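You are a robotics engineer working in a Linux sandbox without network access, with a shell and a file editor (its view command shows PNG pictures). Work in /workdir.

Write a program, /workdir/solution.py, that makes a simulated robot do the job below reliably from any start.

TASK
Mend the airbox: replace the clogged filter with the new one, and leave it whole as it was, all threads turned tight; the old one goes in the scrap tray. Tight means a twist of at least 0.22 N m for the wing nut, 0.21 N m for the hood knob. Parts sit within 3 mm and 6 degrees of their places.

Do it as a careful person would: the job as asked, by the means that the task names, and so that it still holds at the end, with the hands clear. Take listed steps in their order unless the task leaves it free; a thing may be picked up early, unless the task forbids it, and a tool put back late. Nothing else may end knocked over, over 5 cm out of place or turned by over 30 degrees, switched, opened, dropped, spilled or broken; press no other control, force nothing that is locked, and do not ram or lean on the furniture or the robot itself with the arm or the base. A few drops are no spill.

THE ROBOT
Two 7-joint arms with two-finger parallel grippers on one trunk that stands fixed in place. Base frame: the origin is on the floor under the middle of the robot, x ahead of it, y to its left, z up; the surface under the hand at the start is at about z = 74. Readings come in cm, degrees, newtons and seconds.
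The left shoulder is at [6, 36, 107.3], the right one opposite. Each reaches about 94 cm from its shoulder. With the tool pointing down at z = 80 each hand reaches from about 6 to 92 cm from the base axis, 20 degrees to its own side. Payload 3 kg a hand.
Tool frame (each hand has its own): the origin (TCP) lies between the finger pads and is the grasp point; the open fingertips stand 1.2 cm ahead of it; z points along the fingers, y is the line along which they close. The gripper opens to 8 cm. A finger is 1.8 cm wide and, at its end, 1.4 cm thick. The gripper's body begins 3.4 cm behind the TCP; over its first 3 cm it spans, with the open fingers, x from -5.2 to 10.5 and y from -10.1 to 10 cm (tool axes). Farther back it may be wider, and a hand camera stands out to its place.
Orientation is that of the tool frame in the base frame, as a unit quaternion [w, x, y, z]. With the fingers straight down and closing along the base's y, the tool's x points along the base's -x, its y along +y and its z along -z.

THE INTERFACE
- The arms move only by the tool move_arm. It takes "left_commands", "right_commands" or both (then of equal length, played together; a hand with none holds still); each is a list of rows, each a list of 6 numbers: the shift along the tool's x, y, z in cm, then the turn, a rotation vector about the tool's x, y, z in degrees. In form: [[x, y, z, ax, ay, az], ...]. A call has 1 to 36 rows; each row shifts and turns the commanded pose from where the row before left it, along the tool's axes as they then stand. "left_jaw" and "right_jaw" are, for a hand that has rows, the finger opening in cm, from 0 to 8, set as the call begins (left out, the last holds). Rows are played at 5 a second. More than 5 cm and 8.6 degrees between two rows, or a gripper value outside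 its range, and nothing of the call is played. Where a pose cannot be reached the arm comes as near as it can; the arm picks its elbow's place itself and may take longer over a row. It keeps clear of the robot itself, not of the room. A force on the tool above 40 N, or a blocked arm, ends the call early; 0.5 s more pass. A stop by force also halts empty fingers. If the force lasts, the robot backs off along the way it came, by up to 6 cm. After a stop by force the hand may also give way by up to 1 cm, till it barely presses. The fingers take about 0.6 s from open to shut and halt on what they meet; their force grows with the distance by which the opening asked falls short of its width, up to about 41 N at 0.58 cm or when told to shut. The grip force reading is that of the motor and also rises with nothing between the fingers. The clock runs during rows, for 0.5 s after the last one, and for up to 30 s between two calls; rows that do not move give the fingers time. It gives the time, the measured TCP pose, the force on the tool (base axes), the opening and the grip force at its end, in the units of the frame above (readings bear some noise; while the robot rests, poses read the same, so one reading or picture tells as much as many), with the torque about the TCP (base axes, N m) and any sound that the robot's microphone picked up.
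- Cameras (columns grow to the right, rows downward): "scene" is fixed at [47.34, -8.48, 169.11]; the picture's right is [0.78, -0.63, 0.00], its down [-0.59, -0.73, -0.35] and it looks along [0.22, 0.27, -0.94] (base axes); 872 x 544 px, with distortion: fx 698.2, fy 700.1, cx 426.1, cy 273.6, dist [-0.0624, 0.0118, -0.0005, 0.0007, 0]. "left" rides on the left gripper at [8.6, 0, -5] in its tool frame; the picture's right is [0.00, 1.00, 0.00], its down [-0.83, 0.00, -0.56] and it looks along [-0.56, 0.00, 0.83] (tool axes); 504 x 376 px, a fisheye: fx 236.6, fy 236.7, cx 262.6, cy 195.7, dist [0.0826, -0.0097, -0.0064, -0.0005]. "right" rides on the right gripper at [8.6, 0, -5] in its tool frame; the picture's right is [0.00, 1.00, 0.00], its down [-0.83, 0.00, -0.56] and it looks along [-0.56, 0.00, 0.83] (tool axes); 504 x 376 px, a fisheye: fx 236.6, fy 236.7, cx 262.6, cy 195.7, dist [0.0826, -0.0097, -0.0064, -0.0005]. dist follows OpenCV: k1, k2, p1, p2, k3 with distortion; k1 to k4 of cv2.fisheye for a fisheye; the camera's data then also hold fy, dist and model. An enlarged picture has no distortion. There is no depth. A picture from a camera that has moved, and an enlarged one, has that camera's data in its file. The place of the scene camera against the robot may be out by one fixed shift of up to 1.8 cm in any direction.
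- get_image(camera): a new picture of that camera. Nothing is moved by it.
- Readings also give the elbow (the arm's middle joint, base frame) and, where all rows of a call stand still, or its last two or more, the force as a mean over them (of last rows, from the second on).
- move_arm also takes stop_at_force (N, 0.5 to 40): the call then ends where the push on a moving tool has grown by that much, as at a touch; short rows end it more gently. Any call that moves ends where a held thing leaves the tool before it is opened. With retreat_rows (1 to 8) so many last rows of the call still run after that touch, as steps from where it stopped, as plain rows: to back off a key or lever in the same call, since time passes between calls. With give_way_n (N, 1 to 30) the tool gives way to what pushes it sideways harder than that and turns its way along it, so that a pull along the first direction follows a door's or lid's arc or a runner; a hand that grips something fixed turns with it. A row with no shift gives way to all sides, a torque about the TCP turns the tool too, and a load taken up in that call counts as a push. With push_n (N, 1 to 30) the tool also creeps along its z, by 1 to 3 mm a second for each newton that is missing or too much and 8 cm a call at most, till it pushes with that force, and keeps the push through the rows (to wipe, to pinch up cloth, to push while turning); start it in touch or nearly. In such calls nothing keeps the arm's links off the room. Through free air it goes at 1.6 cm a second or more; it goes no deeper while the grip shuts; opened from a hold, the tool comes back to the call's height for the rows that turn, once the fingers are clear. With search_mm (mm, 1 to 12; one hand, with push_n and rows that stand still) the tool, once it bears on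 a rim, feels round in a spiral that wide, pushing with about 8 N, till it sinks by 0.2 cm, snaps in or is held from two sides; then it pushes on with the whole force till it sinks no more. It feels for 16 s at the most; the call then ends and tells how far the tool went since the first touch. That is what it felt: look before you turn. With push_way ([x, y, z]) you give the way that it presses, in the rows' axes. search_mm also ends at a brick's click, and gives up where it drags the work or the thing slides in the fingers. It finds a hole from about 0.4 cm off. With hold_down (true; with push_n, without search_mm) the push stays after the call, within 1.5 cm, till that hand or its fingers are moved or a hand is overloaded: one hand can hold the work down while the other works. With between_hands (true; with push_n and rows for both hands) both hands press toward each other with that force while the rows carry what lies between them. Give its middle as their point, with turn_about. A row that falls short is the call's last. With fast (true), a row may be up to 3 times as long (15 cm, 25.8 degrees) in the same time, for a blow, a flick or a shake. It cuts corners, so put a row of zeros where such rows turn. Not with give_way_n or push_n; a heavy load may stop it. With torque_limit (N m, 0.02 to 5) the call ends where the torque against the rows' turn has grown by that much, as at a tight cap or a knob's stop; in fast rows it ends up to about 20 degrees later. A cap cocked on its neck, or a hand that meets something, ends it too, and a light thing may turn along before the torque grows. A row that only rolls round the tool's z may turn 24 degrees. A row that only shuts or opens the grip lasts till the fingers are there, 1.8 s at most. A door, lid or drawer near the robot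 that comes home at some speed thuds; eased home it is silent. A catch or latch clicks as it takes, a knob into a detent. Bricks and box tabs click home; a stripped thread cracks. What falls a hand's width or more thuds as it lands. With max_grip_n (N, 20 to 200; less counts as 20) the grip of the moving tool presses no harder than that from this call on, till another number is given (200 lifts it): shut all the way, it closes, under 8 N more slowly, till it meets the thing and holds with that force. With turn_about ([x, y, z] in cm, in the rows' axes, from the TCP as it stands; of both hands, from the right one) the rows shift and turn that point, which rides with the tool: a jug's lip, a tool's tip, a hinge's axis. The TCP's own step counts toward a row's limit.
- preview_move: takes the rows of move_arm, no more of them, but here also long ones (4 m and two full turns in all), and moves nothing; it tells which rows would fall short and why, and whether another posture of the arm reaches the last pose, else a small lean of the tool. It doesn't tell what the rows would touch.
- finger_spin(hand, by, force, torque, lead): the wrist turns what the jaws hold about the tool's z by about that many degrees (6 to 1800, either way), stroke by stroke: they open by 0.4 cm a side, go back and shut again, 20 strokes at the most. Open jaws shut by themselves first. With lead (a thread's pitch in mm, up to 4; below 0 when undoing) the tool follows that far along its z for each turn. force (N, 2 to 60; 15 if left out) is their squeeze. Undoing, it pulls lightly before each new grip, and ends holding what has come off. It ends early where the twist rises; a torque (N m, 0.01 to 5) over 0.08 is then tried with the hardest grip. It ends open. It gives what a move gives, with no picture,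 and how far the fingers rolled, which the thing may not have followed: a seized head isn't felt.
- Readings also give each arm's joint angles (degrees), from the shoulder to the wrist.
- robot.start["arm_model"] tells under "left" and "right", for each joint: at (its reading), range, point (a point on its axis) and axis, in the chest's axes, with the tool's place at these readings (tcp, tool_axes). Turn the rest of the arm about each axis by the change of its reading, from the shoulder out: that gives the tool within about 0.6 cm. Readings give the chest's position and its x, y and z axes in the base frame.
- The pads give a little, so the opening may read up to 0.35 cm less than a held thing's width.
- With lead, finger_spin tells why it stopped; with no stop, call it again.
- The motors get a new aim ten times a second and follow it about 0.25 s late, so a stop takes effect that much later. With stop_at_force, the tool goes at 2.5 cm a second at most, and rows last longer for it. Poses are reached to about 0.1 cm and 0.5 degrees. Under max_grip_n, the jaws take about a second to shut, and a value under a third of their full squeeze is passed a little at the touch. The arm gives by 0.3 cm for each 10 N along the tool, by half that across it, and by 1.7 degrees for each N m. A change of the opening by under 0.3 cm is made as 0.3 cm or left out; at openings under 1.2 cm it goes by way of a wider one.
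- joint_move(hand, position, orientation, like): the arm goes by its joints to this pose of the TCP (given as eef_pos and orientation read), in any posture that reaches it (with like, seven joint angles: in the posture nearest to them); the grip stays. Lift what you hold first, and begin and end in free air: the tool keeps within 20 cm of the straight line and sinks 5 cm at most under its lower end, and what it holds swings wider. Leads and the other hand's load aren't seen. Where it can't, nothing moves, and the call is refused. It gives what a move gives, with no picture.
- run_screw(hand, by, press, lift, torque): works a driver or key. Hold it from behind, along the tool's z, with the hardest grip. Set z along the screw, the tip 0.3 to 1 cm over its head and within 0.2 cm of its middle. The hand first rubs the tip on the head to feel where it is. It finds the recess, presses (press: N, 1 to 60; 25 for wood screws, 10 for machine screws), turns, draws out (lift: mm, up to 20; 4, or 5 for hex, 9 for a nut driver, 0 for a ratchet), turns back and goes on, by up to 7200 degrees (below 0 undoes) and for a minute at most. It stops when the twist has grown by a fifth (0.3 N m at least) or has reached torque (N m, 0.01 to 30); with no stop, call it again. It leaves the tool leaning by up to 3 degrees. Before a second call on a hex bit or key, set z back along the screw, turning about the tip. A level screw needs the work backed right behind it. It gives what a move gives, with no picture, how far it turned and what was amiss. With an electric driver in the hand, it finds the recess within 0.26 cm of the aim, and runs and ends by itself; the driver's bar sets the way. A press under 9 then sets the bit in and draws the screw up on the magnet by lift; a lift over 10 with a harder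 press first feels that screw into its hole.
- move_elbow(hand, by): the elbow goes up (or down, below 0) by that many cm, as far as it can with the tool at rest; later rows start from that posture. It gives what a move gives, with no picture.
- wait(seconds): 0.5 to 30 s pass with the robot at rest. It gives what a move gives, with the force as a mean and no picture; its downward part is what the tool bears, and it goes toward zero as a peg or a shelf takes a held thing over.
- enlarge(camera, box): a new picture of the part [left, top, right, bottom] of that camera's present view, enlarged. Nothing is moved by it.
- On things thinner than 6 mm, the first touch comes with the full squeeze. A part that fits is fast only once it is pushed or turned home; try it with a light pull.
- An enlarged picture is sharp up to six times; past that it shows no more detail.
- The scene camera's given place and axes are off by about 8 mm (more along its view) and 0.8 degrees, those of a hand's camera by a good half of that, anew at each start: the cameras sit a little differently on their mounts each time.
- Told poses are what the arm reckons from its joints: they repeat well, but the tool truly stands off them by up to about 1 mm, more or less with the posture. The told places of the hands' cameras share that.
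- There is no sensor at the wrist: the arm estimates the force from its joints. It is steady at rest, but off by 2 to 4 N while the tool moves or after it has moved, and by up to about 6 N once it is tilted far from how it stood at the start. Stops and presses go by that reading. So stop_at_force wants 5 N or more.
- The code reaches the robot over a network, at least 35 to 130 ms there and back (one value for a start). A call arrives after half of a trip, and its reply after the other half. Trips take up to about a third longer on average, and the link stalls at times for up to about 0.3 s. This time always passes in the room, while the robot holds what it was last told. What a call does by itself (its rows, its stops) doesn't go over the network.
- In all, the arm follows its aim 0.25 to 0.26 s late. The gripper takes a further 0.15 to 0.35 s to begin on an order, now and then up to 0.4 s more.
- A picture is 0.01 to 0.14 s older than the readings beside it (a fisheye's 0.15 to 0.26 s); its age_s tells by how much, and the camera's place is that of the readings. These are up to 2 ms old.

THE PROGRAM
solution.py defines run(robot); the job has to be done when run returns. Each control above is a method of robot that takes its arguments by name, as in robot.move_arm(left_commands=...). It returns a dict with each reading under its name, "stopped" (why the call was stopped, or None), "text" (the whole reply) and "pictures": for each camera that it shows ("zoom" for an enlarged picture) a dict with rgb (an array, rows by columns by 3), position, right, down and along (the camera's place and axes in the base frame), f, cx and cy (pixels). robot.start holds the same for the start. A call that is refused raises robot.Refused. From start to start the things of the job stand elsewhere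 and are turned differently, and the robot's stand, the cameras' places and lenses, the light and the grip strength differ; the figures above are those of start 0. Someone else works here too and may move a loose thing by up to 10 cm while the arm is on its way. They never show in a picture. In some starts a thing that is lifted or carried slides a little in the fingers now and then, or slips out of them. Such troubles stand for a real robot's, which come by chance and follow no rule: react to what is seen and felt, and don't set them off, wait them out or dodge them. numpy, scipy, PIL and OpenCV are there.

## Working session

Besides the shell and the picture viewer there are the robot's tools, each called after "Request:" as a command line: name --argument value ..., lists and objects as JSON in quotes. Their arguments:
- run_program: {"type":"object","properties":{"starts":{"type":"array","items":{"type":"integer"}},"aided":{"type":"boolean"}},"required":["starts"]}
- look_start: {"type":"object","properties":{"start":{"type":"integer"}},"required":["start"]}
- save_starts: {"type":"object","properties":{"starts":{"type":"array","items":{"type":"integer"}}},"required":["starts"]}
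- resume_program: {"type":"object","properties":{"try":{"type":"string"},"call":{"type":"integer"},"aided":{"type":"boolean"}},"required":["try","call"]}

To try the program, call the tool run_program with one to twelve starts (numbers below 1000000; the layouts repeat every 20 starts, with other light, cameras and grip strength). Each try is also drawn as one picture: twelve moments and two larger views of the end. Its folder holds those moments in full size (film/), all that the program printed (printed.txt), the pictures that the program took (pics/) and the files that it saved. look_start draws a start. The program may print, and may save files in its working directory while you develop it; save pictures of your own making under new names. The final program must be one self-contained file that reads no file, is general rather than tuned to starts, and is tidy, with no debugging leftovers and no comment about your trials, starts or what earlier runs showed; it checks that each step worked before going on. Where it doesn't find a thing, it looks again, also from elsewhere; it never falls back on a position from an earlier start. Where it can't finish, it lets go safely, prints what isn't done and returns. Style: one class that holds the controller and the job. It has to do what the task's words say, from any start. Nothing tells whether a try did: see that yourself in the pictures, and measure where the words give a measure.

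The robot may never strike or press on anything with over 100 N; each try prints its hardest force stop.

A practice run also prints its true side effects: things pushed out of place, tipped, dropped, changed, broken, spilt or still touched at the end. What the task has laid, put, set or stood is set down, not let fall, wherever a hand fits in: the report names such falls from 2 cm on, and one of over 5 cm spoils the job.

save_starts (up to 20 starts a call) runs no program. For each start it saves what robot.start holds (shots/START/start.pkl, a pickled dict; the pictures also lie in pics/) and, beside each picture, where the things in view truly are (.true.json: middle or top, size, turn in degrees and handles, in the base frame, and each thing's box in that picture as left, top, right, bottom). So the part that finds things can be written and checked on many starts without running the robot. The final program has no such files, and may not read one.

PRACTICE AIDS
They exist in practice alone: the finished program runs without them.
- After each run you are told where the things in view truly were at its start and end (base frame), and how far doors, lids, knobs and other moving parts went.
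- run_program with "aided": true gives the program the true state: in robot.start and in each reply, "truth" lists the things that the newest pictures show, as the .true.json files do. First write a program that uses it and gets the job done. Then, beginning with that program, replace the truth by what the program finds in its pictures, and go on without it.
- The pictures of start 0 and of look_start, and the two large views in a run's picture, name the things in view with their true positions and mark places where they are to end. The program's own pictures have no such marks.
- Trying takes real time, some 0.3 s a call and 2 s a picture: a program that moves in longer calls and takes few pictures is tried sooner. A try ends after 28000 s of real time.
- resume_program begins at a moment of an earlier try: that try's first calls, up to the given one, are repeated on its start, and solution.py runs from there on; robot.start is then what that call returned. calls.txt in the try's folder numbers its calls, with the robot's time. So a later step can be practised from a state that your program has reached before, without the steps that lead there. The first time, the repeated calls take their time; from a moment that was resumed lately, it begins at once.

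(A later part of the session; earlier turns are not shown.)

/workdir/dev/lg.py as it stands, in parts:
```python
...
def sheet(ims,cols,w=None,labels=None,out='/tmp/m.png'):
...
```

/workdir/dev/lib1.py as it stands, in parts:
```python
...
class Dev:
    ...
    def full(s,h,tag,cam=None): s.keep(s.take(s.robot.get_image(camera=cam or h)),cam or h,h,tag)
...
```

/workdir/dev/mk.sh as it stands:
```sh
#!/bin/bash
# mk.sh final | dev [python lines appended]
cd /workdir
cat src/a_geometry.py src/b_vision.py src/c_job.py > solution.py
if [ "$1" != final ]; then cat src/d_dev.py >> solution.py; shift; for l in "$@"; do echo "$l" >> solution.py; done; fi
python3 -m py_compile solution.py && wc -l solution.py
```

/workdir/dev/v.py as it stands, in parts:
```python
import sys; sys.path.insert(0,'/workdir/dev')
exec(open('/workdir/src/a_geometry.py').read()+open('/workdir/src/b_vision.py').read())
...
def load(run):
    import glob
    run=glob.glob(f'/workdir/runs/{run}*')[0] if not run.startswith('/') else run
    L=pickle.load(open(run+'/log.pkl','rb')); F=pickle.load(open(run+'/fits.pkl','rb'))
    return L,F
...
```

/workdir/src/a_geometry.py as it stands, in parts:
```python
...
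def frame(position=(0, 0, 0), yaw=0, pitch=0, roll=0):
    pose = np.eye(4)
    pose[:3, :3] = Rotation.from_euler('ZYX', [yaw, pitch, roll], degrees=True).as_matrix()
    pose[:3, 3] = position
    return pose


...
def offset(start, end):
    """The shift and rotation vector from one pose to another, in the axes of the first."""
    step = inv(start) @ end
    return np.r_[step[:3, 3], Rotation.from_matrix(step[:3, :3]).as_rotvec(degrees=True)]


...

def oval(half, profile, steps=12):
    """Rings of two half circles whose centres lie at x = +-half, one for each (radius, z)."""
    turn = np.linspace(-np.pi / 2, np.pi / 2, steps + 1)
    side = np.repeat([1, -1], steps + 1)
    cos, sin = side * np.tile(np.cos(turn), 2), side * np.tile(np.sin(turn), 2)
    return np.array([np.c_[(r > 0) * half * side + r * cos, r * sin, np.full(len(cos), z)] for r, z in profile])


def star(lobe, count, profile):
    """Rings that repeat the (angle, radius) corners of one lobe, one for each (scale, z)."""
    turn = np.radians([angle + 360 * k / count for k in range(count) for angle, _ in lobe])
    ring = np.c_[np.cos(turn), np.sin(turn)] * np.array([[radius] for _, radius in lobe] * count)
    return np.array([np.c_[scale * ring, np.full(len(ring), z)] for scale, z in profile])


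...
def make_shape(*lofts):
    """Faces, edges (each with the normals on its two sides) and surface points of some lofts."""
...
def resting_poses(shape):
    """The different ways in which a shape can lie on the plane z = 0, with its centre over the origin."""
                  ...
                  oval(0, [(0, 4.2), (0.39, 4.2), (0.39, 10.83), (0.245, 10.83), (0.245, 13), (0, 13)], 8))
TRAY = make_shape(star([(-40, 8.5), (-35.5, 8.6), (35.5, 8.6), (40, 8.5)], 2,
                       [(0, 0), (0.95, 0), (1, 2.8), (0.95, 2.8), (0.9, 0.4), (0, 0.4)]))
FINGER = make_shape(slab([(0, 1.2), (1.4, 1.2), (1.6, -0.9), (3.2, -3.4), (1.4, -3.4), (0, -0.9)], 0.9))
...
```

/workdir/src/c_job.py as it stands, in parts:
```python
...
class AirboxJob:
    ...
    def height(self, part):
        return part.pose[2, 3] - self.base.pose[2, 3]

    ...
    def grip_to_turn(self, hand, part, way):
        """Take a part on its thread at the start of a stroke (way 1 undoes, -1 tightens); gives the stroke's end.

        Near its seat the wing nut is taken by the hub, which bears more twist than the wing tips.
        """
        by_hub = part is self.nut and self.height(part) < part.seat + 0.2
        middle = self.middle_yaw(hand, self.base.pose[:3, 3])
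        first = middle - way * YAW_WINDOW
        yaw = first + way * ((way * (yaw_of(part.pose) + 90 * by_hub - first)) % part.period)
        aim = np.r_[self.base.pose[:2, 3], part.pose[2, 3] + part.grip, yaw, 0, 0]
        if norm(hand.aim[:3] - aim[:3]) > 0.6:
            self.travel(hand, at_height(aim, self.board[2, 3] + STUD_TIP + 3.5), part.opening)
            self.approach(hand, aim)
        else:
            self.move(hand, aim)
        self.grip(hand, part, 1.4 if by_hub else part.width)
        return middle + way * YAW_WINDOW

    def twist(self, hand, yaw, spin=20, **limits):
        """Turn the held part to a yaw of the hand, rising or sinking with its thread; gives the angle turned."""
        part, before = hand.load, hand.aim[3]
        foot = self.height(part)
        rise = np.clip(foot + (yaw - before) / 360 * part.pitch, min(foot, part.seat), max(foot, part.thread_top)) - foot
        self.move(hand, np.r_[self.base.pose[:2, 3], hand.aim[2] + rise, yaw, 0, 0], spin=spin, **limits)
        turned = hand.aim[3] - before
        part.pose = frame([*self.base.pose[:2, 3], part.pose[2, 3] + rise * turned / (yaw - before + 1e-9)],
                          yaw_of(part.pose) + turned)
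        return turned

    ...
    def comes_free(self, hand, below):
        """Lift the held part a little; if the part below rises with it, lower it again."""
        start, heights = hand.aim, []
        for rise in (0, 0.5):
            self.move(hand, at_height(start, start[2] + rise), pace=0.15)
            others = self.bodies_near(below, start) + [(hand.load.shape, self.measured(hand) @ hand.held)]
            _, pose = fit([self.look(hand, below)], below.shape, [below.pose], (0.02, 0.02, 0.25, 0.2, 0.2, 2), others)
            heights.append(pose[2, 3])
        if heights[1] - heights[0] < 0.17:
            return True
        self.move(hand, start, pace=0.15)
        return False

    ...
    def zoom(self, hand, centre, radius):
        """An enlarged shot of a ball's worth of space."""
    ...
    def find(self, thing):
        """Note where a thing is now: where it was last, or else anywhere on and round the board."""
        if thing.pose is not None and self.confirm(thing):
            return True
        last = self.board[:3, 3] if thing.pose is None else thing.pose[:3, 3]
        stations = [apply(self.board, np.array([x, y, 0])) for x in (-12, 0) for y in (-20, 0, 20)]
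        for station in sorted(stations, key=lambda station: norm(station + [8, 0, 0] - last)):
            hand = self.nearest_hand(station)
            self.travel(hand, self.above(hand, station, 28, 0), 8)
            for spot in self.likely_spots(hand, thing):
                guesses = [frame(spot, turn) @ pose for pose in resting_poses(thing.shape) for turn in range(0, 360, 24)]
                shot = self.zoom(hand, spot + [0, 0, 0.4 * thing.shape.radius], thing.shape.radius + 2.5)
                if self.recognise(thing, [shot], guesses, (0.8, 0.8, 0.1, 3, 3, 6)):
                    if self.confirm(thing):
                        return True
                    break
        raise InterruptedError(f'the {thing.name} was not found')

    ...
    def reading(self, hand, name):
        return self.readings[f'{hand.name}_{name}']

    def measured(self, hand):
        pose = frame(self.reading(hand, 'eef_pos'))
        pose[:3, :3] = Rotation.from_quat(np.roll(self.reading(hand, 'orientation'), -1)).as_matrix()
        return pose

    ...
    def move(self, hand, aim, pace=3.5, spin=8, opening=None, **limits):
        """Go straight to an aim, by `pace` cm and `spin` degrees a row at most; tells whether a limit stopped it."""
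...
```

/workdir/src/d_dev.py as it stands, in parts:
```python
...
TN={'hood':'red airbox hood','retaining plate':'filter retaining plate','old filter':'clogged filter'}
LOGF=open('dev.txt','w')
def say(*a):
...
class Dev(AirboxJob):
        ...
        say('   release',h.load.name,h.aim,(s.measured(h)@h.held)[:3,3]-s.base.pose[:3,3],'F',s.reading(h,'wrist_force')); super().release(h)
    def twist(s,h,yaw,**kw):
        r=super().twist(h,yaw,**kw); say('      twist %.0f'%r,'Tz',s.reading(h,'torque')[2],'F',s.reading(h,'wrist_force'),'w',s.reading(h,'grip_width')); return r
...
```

View /tmp/m.png

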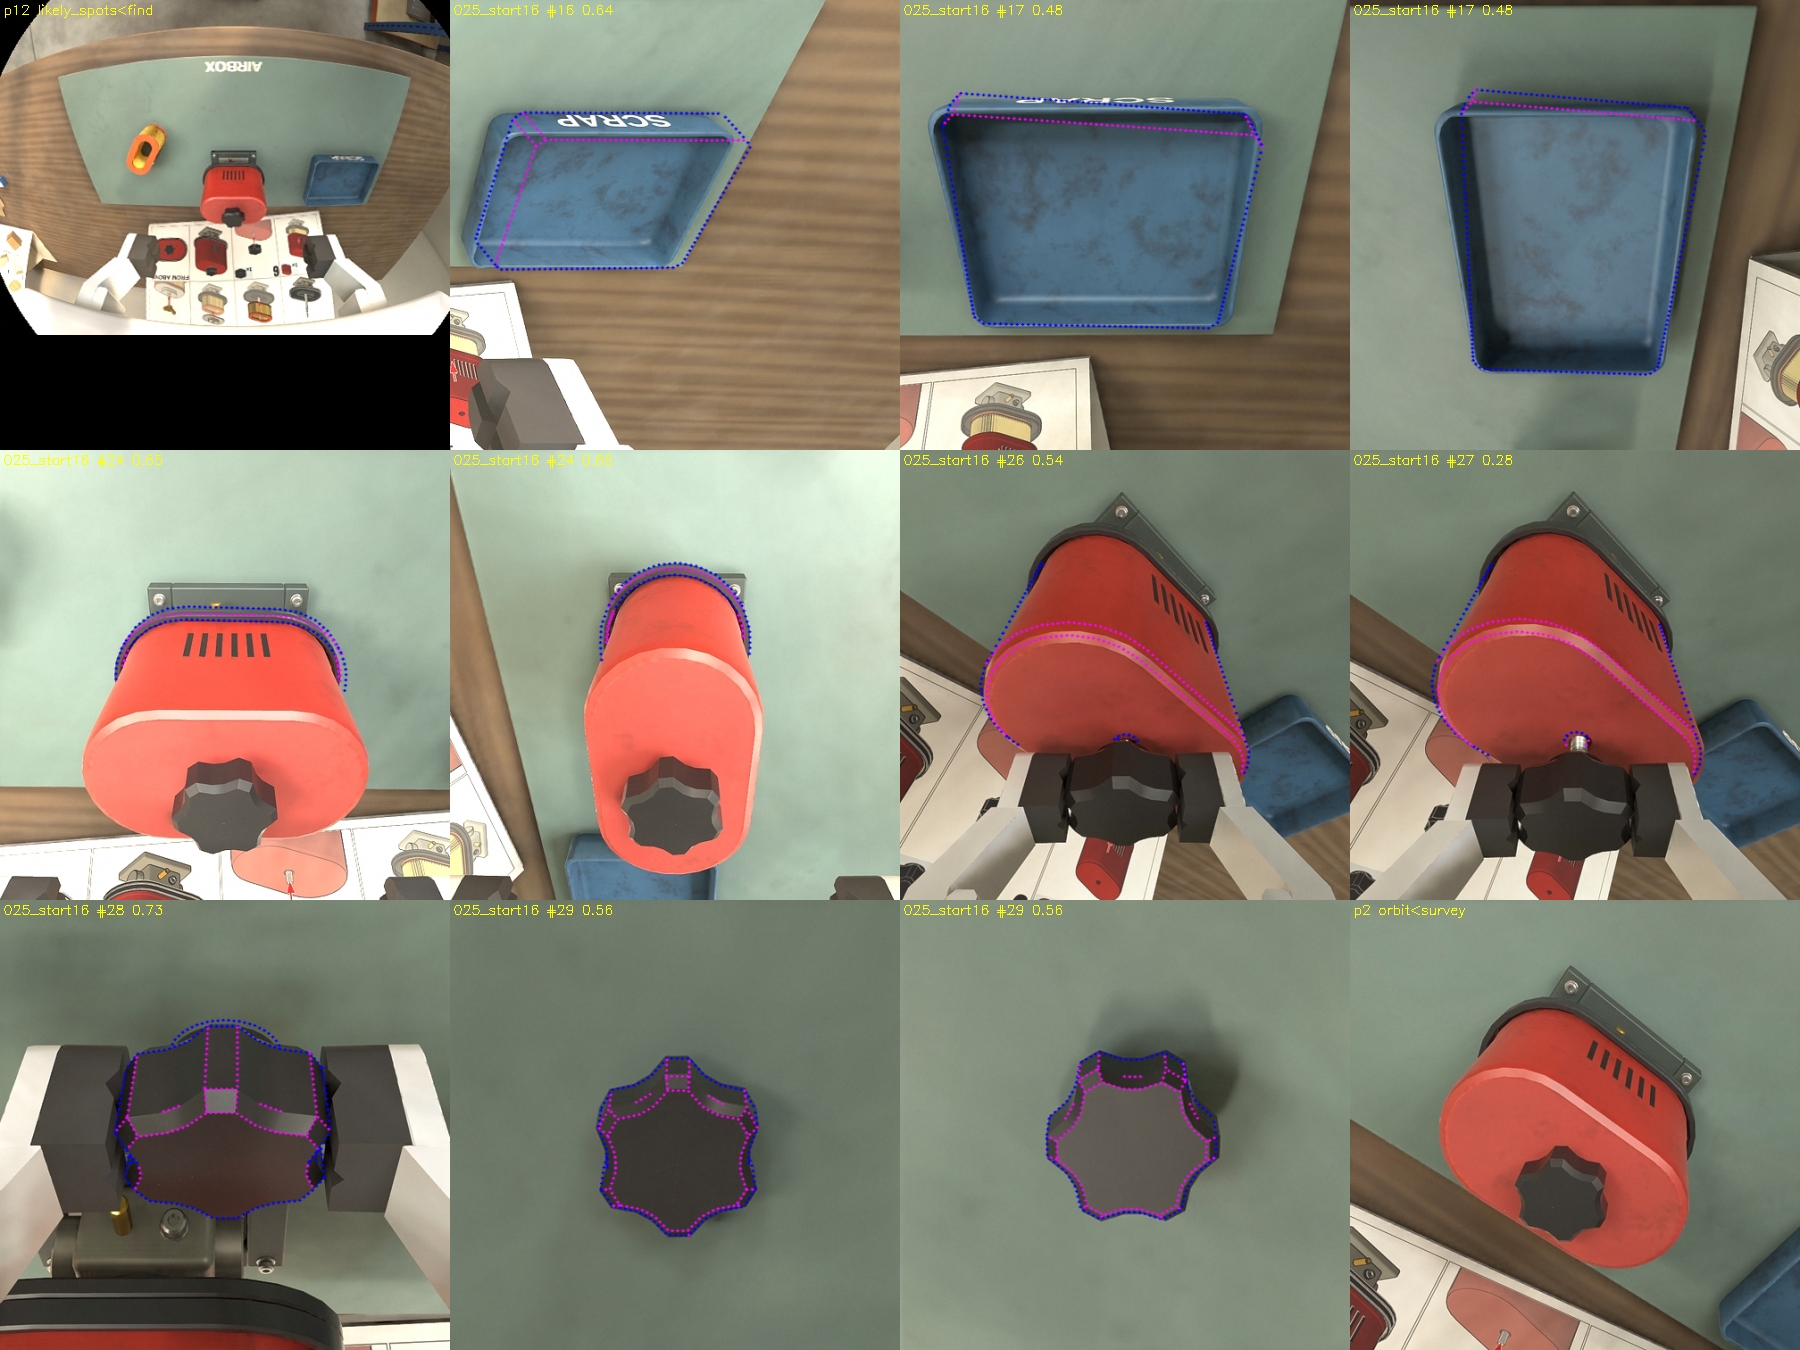

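```bash
cd /workdir/src && cat > /workdir/dev/ed.py <<'E'
def sub(path,*pairs):
    s=open('/workdir/src/'+path).read()
    for a,b in zip(pairs[::2],pairs[1::2]):
        assert s.count(a)==1,(s.count(a),a)
        s=s.replace(a,b)
    open('/workdir/src/'+path,'w').write(s)
E
python3 - <<'E'
import sys; sys.path.insert(0,'/workdir/dev')
from ed import sub
sub('a_geometry.py',
'''def oval(half, profile, steps=12):
    """Rings of two half circles whose centres lie at x = +-half, one for each (radius, z)."""''',
'''def oval(half, profile, steps=12, wide=0):
    """Rings of arcs whose centres lie at x = +-half and y = +-wide, one for each (radius, z)."""''',
'''    return np.array([np.c_[(r > 0) * half * side + r * cos, r * sin, np.full(len(cos), z)] for r, z in profile])''',
'''    return np.array([np.c_[(r > 0) * half * side + r * cos, (r > 0) * wide * np.sign(sin) + r * sin, z + 0 * cos]
                     for r, z in profile])''',
'''TRAY = make_shape(star([(-40, 8.5), (-35.5, 8.6), (35.5, 8.6), (40, 8.5)], 2,
                       [(0, 0), (0.95, 0), (1, 2.8), (0.95, 2.8), (0.9, 0.4), (0, 0.4)]))''',
'''TRAY = make_shape(oval(5.9, [(0, 0), (0.9, 0), (1.1, 2.8), (0.7, 2.8), (0.5, 0.4), (0, 0.4)], 9, 4.4))''')
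sub('c_job.py',
"return part.pose[2, 3] - self.base.pose[2, 3]","return part.pose[2, 3] - self.board[2, 3]",
"aim = np.r_[self.base.pose[:2, 3], part.pose[2, 3] + part.grip, yaw, 0, 0]","aim = np.r_[part.pose[:2, 3], part.pose[2, 3] + part.grip, yaw, 0, 0]",
"self.move(hand, np.r_[self.base.pose[:2, 3], hand.aim[2] + rise","self.move(hand, np.r_[part.pose[:2, 3], hand.aim[2] + rise",
"part.pose = frame([*self.base.pose[:2, 3], part.pose[2, 3] + rise","part.pose = frame([*part.pose[:2, 3], part.pose[2, 3] + rise",
"(0.02, 0.02, 0.25, 0.2, 0.2, 2)","(0.1, 0.1, 0.25, 0.3, 0.3, 2)",
"""                guesses = [frame(spot, turn) @ pose for pose in resting_poses(thing.shape) for turn in range(0, 360, 24)]
""","""                guesses = [frame(spot, turn) @ pose for turn in range(0, 360, 24)
                           for pose in ([np.eye(4)] if thing is self.tray else resting_poses(thing.shape))]
""",
"(0.8, 0.8, 0.1, 3, 3, 6)","(spread, spread, 0.1, 3, 3, 6)",
"""                shot = self.zoom(hand, spot + [0, 0, 0.4 * thing.shape.radius], thing.shape.radius + 2.5)
""","""                spread = 0.5 + 0.1 * thing.shape.radius
                shot = self.zoom(hand, spot + [0, 0, thing.shape.centre[2]], thing.shape.radius + 3 * spread)
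""")
sub('d_dev.py',"    def twist(s,","""    def move(s,h,aim,**kw):
        a=h.aim
        try: return super().move(h,aim,**kw)
        finally: print(s.n,h.name,sys._getframe(1).f_code.co_name,bool(h.load),'d',aim-a,'e',s.measured(h)[:3,3]-h.aim[:3],offset(h.ordered,s.measured(h))[3:],'stop' if s.readings['stopped'] else '',s.reading(h,'wrist_force'),s.reading(h,'joint angles')[6],file=MOVF,flush=True)
    def twist(s,""","LOGF=open('dev.txt','w')","LOGF=open('dev.txt','w'); MOVF=open('moves.txt','w')")
E
/workdir/dev/mk.sh dev
```

```text
1191 solution.py
```

Request:
run_program --starts '[16,3,10,1]' --aided true

```text
start 16: the program ran to its end; ended at 1787 s after 818 calls; force stops 0; side effects: none; picture: runs/026_start16/film.png
truly, at the start (base frame, cm): new filter middle [60.0, -15.2, 77.7], turned -34.0 degrees; red airbox hood middle [65.0, 0.0, 83.5], turned -90.0 degrees; hood knob middle [65.0, 0.0, 88.4], turned -90.0 degrees; scrap tray top [67.5, 21.5, 75.8], turned -90.0 degrees; scrap tray middle [67.5, 21.5, 76.8], turned -90.0 degrees; airbox base middle [65.0, 0.0, 81.9], turned -90.0 degrees; airbox board middle [60.5, 0.0, 75.2], turned -90.0 degrees
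truly, at the end (base frame, cm): new filter middle [65.0, 0.1, 81.9], turned -90.0 degrees; red airbox hood middle [65.0, 0.1, 83.5], turned -88.0 degrees; hood knob middle [65.0, 0.0, 88.4], turned -124.0 degrees; clogged filter middle [67.6, 21.6, 78.1], turned -180.0 degrees; scrap tray top [67.5, 21.5, 75.8], turned -90.0 degrees
Trying again to take off the wing nut: the fingers did not close squarely on the wing nut.
Trying again to fit the retaining plate: the fingers did not close squarely on the retaining plate.
Trying again to fit the retaining plate: the left arm did not get through (stopped in row 13 (left hand): the arm was blocked; the commanded pose is now the measured one).
Trying again to fit the retaining plate: the fingers did not close squarely on the retaining plate.
Trying again to fit the retaining plate: the fingers did not close squarely on the retaining plate.
Trying again to fit the retaining plate: the fingers did not close squarely on the retaining plate.
Trying again to fit the retaining plate: the fingers did not close squarely on the retaining plate.
Trying again to fit the hood knob: the hood knob did not go home.
Done: the airbox has its new filter and is closed tight; the old filter is in the tray.

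start 3: the program ran to its end; ended at 1509 s after 701 calls; force stops 0; side effects: none; picture: runs/026_start3/film.png
truly, at the start (base frame, cm): new filter middle [69.5, -8.9, 77.7], turned -30.0 degrees; red airbox hood middle [70.0, 5.0, 83.5], turned -90.0 degrees; hood knob middle [70.0, 5.0, 88.4], turned -90.0 degrees; scrap tray top [72.5, 26.5, 75.8], turned -90.0 degrees; scrap tray middle [72.5, 26.5, 76.8], turned -90.0 degrees; airbox base middle [70.0, 5.0, 81.9], turned -90.0 degrees; airbox board middle [65.5, 5.0, 75.2], turned -90.0 degrees
truly, at the end (base frame, cm): new filter middle [70.0, 5.0, 81.9], turned -90.0 degrees; filter retaining plate middle [70.1, 5.0, 84.6], turned -91.0 degrees; red airbox hood middle [69.9, 5.1, 83.5], turned -89.0 degrees; wing nut middle [70.0, 5.0, 86.1], turned 144.0 degrees; hood knob middle [70.0, 5.0, 88.4], turned 8.0 degrees; clogged filter middle [72.5, 26.7, 78.1], turned -150.0 degrees; scrap tray top [72.5, 26.5, 75.8], turned -90.0 degrees
Trying again to take off the wing nut: the fingers did not close squarely on the wing nut.
Trying again to fit the retaining plate: the retaining plate is no longer where it was.
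Done: the airbox has its new filter and is closed tight; the old filter is in the tray.

start 10: the program ran to its end; ended at 1475 s after 722 calls; force stops 0; side effects: none; picture: runs/026_start10/film.png
truly, at the start (base frame, cm): new filter middle [68.5, -7.7, 77.7], turned 99.0 degrees; red airbox hood middle [60.0, 10.0, 83.5], turned -90.0 degrees; hood knob middle [60.0, 10.0, 88.4], turned -90.0 degrees; scrap tray top [62.5, 31.5, 75.8], turned -90.0 degrees; scrap tray middle [62.5, 31.5, 76.8], turned -90.0 degrees; airbox base middle [60.0, 10.0, 81.9], turned -90.0 degrees; airbox board middle [55.5, 10.0, 75.2], turned -90.0 degrees
truly, at the end (base frame, cm): new filter middle [60.0, 10.0, 81.9], turned 88.0 degrees; red airbox hood middle [60.0, 9.9, 83.5], turned 86.0 degrees; hood knob middle [60.0, 10.0, 88.4], turned 14.0 degrees; clogged filter middle [62.2, 31.5, 78.1], turned -30.0 degrees; scrap tray top [62.5, 31.5, 75.8], turned -90.0 degrees; spark plug packet middle [53.0, -62.5, 75.0], turned -6.0 degrees; scrap tray middle [62.5, 31.5, 76.8], turned -90.0 degrees; service kit box left front ear middle [47.6, -73.0, 74.1], turned to -0.0 degrees (shut 90.0, open 0.0); fuel filter packet middle [65.0, -62.5, 75.0], turned -85.0 degrees
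truly, parts that move: service kit box left front ear turns from 90 (shut) to 0 (open) degrees: -0 at the start, -0 to -0 on the way, -0 at the end
Trying again to take off the wing nut: the fingers did not close squarely on the wing nut.
Trying again to fit the hood knob: the hood knob did not go home.
Done: the airbox has its new filter and is closed tight; the old filter is in the tray.

start 1: the program ran to its end; ended at 103 s after 63 calls; force stops 0; side effects: pressed on rack with the arm or base; picture: runs/026_start1/film.png
truly, at the start (base frame, cm): new filter middle [55.6, -30.3, 77.7], turned -164.0 degrees; red airbox hood middle [50.0, -10.0, 83.5], turned -90.0 degrees; hood knob middle [50.0, -10.0, 88.4], turned -90.0 degrees; scrap tray top [52.5, 11.5, 75.8], turned -90.0 degrees; scrap tray middle [52.5, 11.5, 76.8], turned -90.0 degrees; airbox leaflet middle [73.0, -11.4, 87.3], turned -89.0 degrees; airbox base middle [50.0, -10.0, 81.9], turned -90.0 degrees
truly, at the end (base frame, cm): new filter middle [55.6, -30.3, 77.7], turned -164.0 degrees; red airbox hood middle [50.0, -10.0, 83.5], turned -90.0 degrees; hood knob middle [50.0, -10.0, 88.4], turned -90.0 degrees; scrap tray top [52.5, 11.5, 75.8], turned -90.0 degrees; scrap tray middle [52.5, 11.5, 76.8], turned -90.0 degrees; airbox base middle [50.0, -10.0, 81.9], turned -90.0 degrees
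through (stopped in row 4 (left hand): the arm was blocked (forearm on something outside); the commanded pose is now the measured one).
Trying again to find the new filter: the left arm did not get through (stopped in row 2 (left hand): the arm was blocked (forearm on something outside); the commanded pose is now the measured one).
Trying again to find the new filter: the left arm did not get through (stopped in row 2 (left hand): the arm was blocked (forearm on something outside); the commanded pose is now the measured one).
Trying again to find the new filter: the left arm did not get through (stopped in row 2 (left hand): the arm was blocked (forearm on something outside); the commanded pose is now the measured one).
Trying again to find the new filter: the left arm did not get through (stopped in row 2 (left hand): the arm was blocked (forearm on something outside); the commanded pose is now the measured one).
Trying again to find the new filter: the left arm did not get through (stopped in row 2 (left hand): the arm was blocked (forearm on something outside); the commanded pose is now the measured one).
Trying again to find the new filter: the left arm did not get through (stopped in row 2 (left hand): the arm was blocked (forearm on something outside); the commanded pose is now the measured one).
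Trying again to find the new filter: the left arm did not get through (stopped in row 2 (left hand): the arm was blocked (forearm on something outside); the commanded pose is now the measured one).
Trying again to find the new filter: the left arm did not get through (stopped in row 2 (left hand): the arm was blocked (forearm on something outside); the commanded pose is now the measured one).
Trying again to find the new filter: the left arm did not get through (stopped in row 2 (left hand): the arm was blocked (forearm on something outside); the commanded pose is now the measured one).
Stopped: could not find the new filter. Not done: find the new filter, take off the hood knob, take off the hood, take off the wing nut, take off the retaining plate, put the old filter in the tray, fit the new filter, fit the retaining plate, fit the wing nut, tighten the wing nut, fit the hood, fit the hood knob, tighten the hood knob, check that the old filter is still in the tray
The left hand could not withdraw: the left arm did not get through (stopped in row 3 (left hand): the arm was blocked (forearm on something outside); the commanded pose is now the measured one).
```

```bash
cd /workdir; head -50 runs/026_start1/moves.txt | cut -c1-190; grep -n "stop\|STEP\|!!" runs/026_start1/dev.txt | head; python3 - <<'E'
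import json,glob
for s in range(20):
    out={}
    for f in glob.glob(f'/workdir/shots/{s}/pics/*.true.json'):
        for t in json.load(open(f))['things']:
            if 'centre' in t: out[t['name']]=t
    b=out['airbox base']['centre']
    print(s,b[:2],[(n,t['centre'],t['size'],t['yaw'],t['tilt'],t['foot_top_z']) for n,t in out.items() if 'leaflet' in n or 'rack' in n], [n for n in out if not any(k in n for k in ('airbox','hood','new filter','scrap'))])
E
```

```text
3 right park False d [-14.06 -11.36  -7.25  -0.11  -0.     0.11] e [-0.06  0.04  0.  ] [-0.   -0.11 -0.22]  [-0.5, -2.3, -0.1] -9.8
4 left travel False d [-12.6  -24.24  -7.31   0.     0.     0.  ] e [-0.08 -0.07  0.02] [-0.11 -0.11 -0.11]  [0.2, -0.1, -0.3] 49.5
7 left travel False d [-1.28  1.06 -1.   23.93  0.    0.  ] e [ 0.03 -0.04 -0.07] [0.11 0.02 0.03]  [2.1, -0.1, -0.9] 72.6
10 left travel False d [  0.   0.  -7. -55.   0.   0.] e [-0.04 -0.02  0.05] [0.03 0.11 0.25]  [0.8, 1.0, -1.4] 20.2
13 left travel False d [  0.   0.   7. -60.   0.   0.] e [0.   0.01 0.02] [-0.16 -0.16  0.23]  [1.1, -0.6, -1.6] -40.5
16 left travel False d [  0.   0.  -7. -60.   0.   0.] e [-0.07 -0.01 -0.03] [ 0.25 -0.05  0.22]  [0.6, -0.9, -0.6] -95.6
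19 left travel False d [  0.   0.   4. -55.   0.   0.] e [ 0.02  0.02 -0.09] [ 0.2  -0.16  0.06]  [1.5, 0.0, 0.0] -149.9
22 left park False d [ -7.41  51.98   8.6  206.07   0.     0.  ] e [-0.07  0.01 -0.03] [ 0.34  0.11 -0.  ]  [1.5, 0.1, -0.2] -30.4
23 right travel False d [  6.89  33.44  -5.6  -39.13   0.     0.  ] e [ 0.04 -0.02  0.02] [-0.22  0.08  0.03]  [0.0, -2.4, 0.4] 65.4
26 right travel False d [ 0.  0. -7. 55.  0.  0.] e [0.   0.07 0.04] [0.08 0.24 0.13]  [1.3, -2.1, -1.2] 14.2
29 right travel False d [ 0.  0.  7. 60.  0.  0.] e [-0.04  0.05  0.02] [-0.18 -0.15  0.  ]  [-0.5, -2.7, 0.0] -48.2
32 right travel False d [ 0.  0. -7. 60.  0.  0.] e [0.01 0.02 0.04] [-0.08 -0.22  0.03]  [-0.5, -3.3, 0.6] -105.8
35 right travel False d [ 0.  0.  4. 55.  0.  0.] e [-0.02  0.05  0.06] [ 0.12  0.01 -0.15]  [1.4, -2.8, 1.1] -161.8
38 right travel False d [   3.14    1.6    -6.75 -190.84    0.      0.  ] e [0.04 0.08 0.04] [0.22 0.11 0.38]  [-0.1, -2.5, 1.8] 32.8
39 right feel_hood_top False d [ 0.  0. -7.  0.  0.  0.] e [0. 0. 0.] [ 0.  0. -0.] stop [-0.6, -2.0, 0.0] 34.0
40 right rise False d [0.   0.   3.01 0.   0.   0.  ] e [-0.1  -0.07 -0.08] [ 0.  0. -0.]  [-0.1, -2.2, 0.9] 32.8
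41 right travel False d [-12.05  -0.09  11.69   0.    -0.11   0.11] e [-0.16 -0.12 -0.05] [-0.   -0.23  0.  ]  [0.5, -2.5, 0.3] 33.2
46 right park False d [  1.97 -35.03   4.56   0.     0.     0.  ] e [-0.11 -0.12 -0.15] [-0.23 -0.12 -0.11]  [2.2, -3.7, 1.1] -6.7
47 left travel False d [ 12.46 -32.37 -15.06   0.     0.     0.  ] e [-0.23 -0.18  0.14] [0.   0.11 0.23]  [1.9, -0.1, 0.7] 42.1
50 left travel False d [  0.   0.   0. -90.   0.   0.] e [-0.18 -0.16  0.13] [-0.08 -0.24  0.49]  [0.0, 0.1, -1.3] -35.3
53 left park False d [-12.46  32.37  15.06  90.     0.     0.  ] e [0. 0. 0.] [ 0.  0. -0.] stop [1.2, 0.3, -0.5] -30.0
54 left park False d [-9.92 26.58 12.12 73.74  0.21 -0.3 ] e [0. 0. 0.] [ 0.  0. -0.] stop [1.1, -0.1, -1.0] -29.2
55 left park False d [-9.45 25.64 11.57 70.88  0.04 -0.73] e [0. 0. 0.] [ 0. -0.  0.] stop [1.1, 0.3, -1.7] -30.5
56 left park False d [-9.02 25.27 11.33 69.22 -0.17 -0.86] e [0. 0. 0.] [0. 0. 0.] stop [0.7, 0.4, -1.3] -27.8
57 left park False d [-8.34 24.42 10.91 66.32 -0.66 -1.21] e [0. 0. 0.] [-0. -0.  0.] stop [1.8, 0.8, -1.4] -27.7
58 left park False d [-8.09 23.93 10.62 64.92 -0.92 -1.45] e [0. 0. 0.] [-0. -0.  0.] stop [0.3, 0.2, -1.0] -25.8
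59 left park False d [-7.63 23.04 10.4  62.4  -1.21 -1.55] e [0. 0. 0.] [-0. -0.  0.] stop [0.5, 0.9, -0.6] -24.1
60 left park False d [-7.14 22.35 10.37 60.27 -2.29 -2.12] e [0. 0. 0.] [-0. -0. -0.] stop [0.5, -0.1, -1.0] -24.0
61 left park False d [-6.81 21.57 10.06 58.1  -2.66 -2.19] e [0. 0. 0.] [ 0. -0. -0.] stop [1.6, -0.1, -0.2] -22.9
62 left park False d [-6.33 20.23  9.57 54.51 -2.85 -2.27] e [0. 0. 0.] [0. 0. 0.] stop [0.9, -0.9, -0.1] -21.3
63 left park False d [-5.73 18.69  8.91 50.   -2.91 -2.18] e [0. 0. 0.] [ 0.  0. -0.] stop [1.2, -2.1, -0.8] -18.4
1:[0 0s 0r] STEP 0 find the airbox
8:      stop: stopped in row 23 (right hand): the force on the tool changed by as much as was asked; the commanded pose now 
21:[39 60s 58r] STEP 1 find the scrap tray
26:[52 79s 82r] STEP 2 find the new filter
27:      stop: stopped in row 4 (left hand): the arm was blocked (forearm on something outside); the commanded pose is now th
28:[53 84s 85r]   !! the left arm did not get through (stopped in row 4 (left hand): the arm was blocked (forearm on something outside); the commanded pose is now the measured one)
29:[53 84s 85r] STEP 2 find the new filter
30:      stop: stopped in row 2 (left hand): the arm was blocked (forearm on something outside); the commanded pose is now th
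31:[54 86s 86r]   !! the left arm did not get through (stopped in row 2 (left hand): the arm was blocked (forearm on something outside); the commanded pose is now the measured one)
32:[54 86s 86r] STEP 2 find the new filter
0 [65.0, 10.0] [] []
1 [50.0, -10.0] [('airbox leaflet', [73.0, -11.4, 87.3], [42.0, 19.3, 26.5], -89.0, 0, [74.0, 100.5])] []Traceback (most recent call last):
  File "<stdin>", line 7, in <module>
KeyError: 'airbox base'
```

View /workdir/runs/026_start1/film.png

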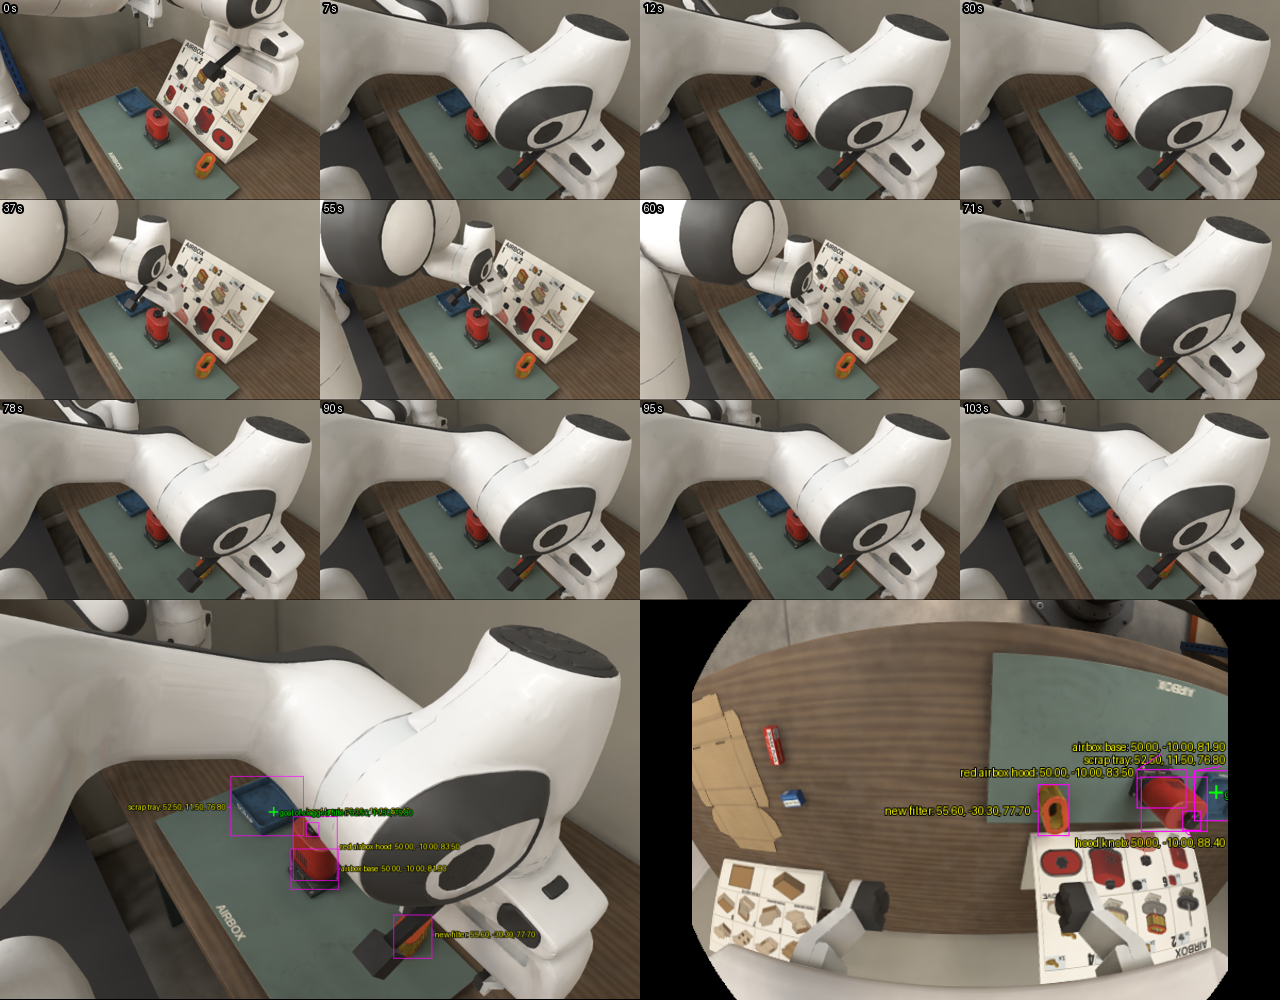

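```bash
cd /workdir; sed -n 44,56p runs/026_start1/calls.txt | cut -c1-200; ls runs/026_start1/pics | head -30; python3 - <<'E'
import json,glob,cv2,sys
sys.path.insert(0,'dev'); import lg
for s in range(20):
    out={}
    for f in glob.glob(f'/workdir/shots/{s}/pics/*.true.json')+glob.glob(f'/workdir/shots/{s+100}/pics/*.true.json'):
        for t in json.load(open(f))['things']:
            if 'centre' in t: out[t['name']]=t
    b=out['red airbox hood']['centre']
    print(s,b[:2],[(round(t['centre'][0]-b[0],1),round(t['centre'][1]-b[1],1),t['size'],t['yaw']) for n,t in out.items() if 'airbox leaflet' in n or 'rack' in n], [(n[:14],t['centre']) for n,t in out.items() if not any(k in n for k in ('airbox','hood','new filter','scrap'))][:3])
ims=[cv2.imread(glob.glob(f'shots/{s}/pics/*{c}.png')[0])[...,::-1] for s in (1,0,3,6) for c in ('scene','left','right')]
lg.sheet(ims,3,600)
E
```

```text
44 66.5 s wait
45 66.6 s enlarge
46 70.7 s move_arm
47 73.6 s move_arm
48 74.7 s wait
49 74.8 s enlarge
50 77.9 s move_arm
51 79.0 s wait
52 79.1 s enlarge
53 84.3 s move_arm
54 86.1 s move_arm
55 87.8 s move_arm
56 89.6 s move_arm
000_left.json
000_left.png
000_right.json
000_right.png
000_scene.json
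000_scene.png
002_scene.json
002_scene.png
007_zoom.json
007_zoom.png
010_zoom.json
010_zoom.png
014_zoom.json
014_zoom.png
017_zoom.json
017_zoom.png
021_zoom.json
021_zoom.png
024_zoom.json
024_zoom.png
029_zoom.json
029_zoom.png
033_zoom.json
033_zoom.png
036_zoom.json
036_zoom.png
040_zoom.json
040_zoom.png
043_zoom.json
043_zoom.png
0 [65.0, 10.0] [] []
1 [50.0, -10.0] [(23.0, -1.4, [42.0, 19.3, 26.5], -89.0)] []
2 [70.0, -5.0] [] []
3 [70.0, 5.0] [] []
4 [70.0, 5.0] [] []
5 [60.0, -10.0] [] []
6 [70.0, -10.0] [] []
7 [50.0, -5.0] [(26.7, 3.6, [42.0, 19.3, 26.5], -86.0)] []
8 [70.0, -10.0] [] []
9 [50.0, -5.0] [(25.6, 1.1, [42.0, 19.3, 26.5], -85.0)] []
10 [60.0, 10.0] [(23.9, 3.7, [42.0, 19.3, 26.5], -88.0)] []
11 [65.0, -5.0] [] []
12 [70.0, 5.0] [] []
13 [70.0, 0.0] [] []
14 [60.0, 10.0] [] []
15 [65.0, 5.0] [(25.7, 10.1, [42.0, 19.3, 26.5], -88.0)] []
16 [65.0, 0.0] [] []
17 [55.0, 5.0] [(27.2, 4.8, [42.0, 19.3, 26.5], -91.0)] []
18 [55.0, 5.0] [(23.6, 0.3, [42.0, 19.3, 26.5], -86.0)] []
19 [50.0, -10.0] [(26.3, 1.6, [42.0, 19.3, 26.5], -90.0)] []
```

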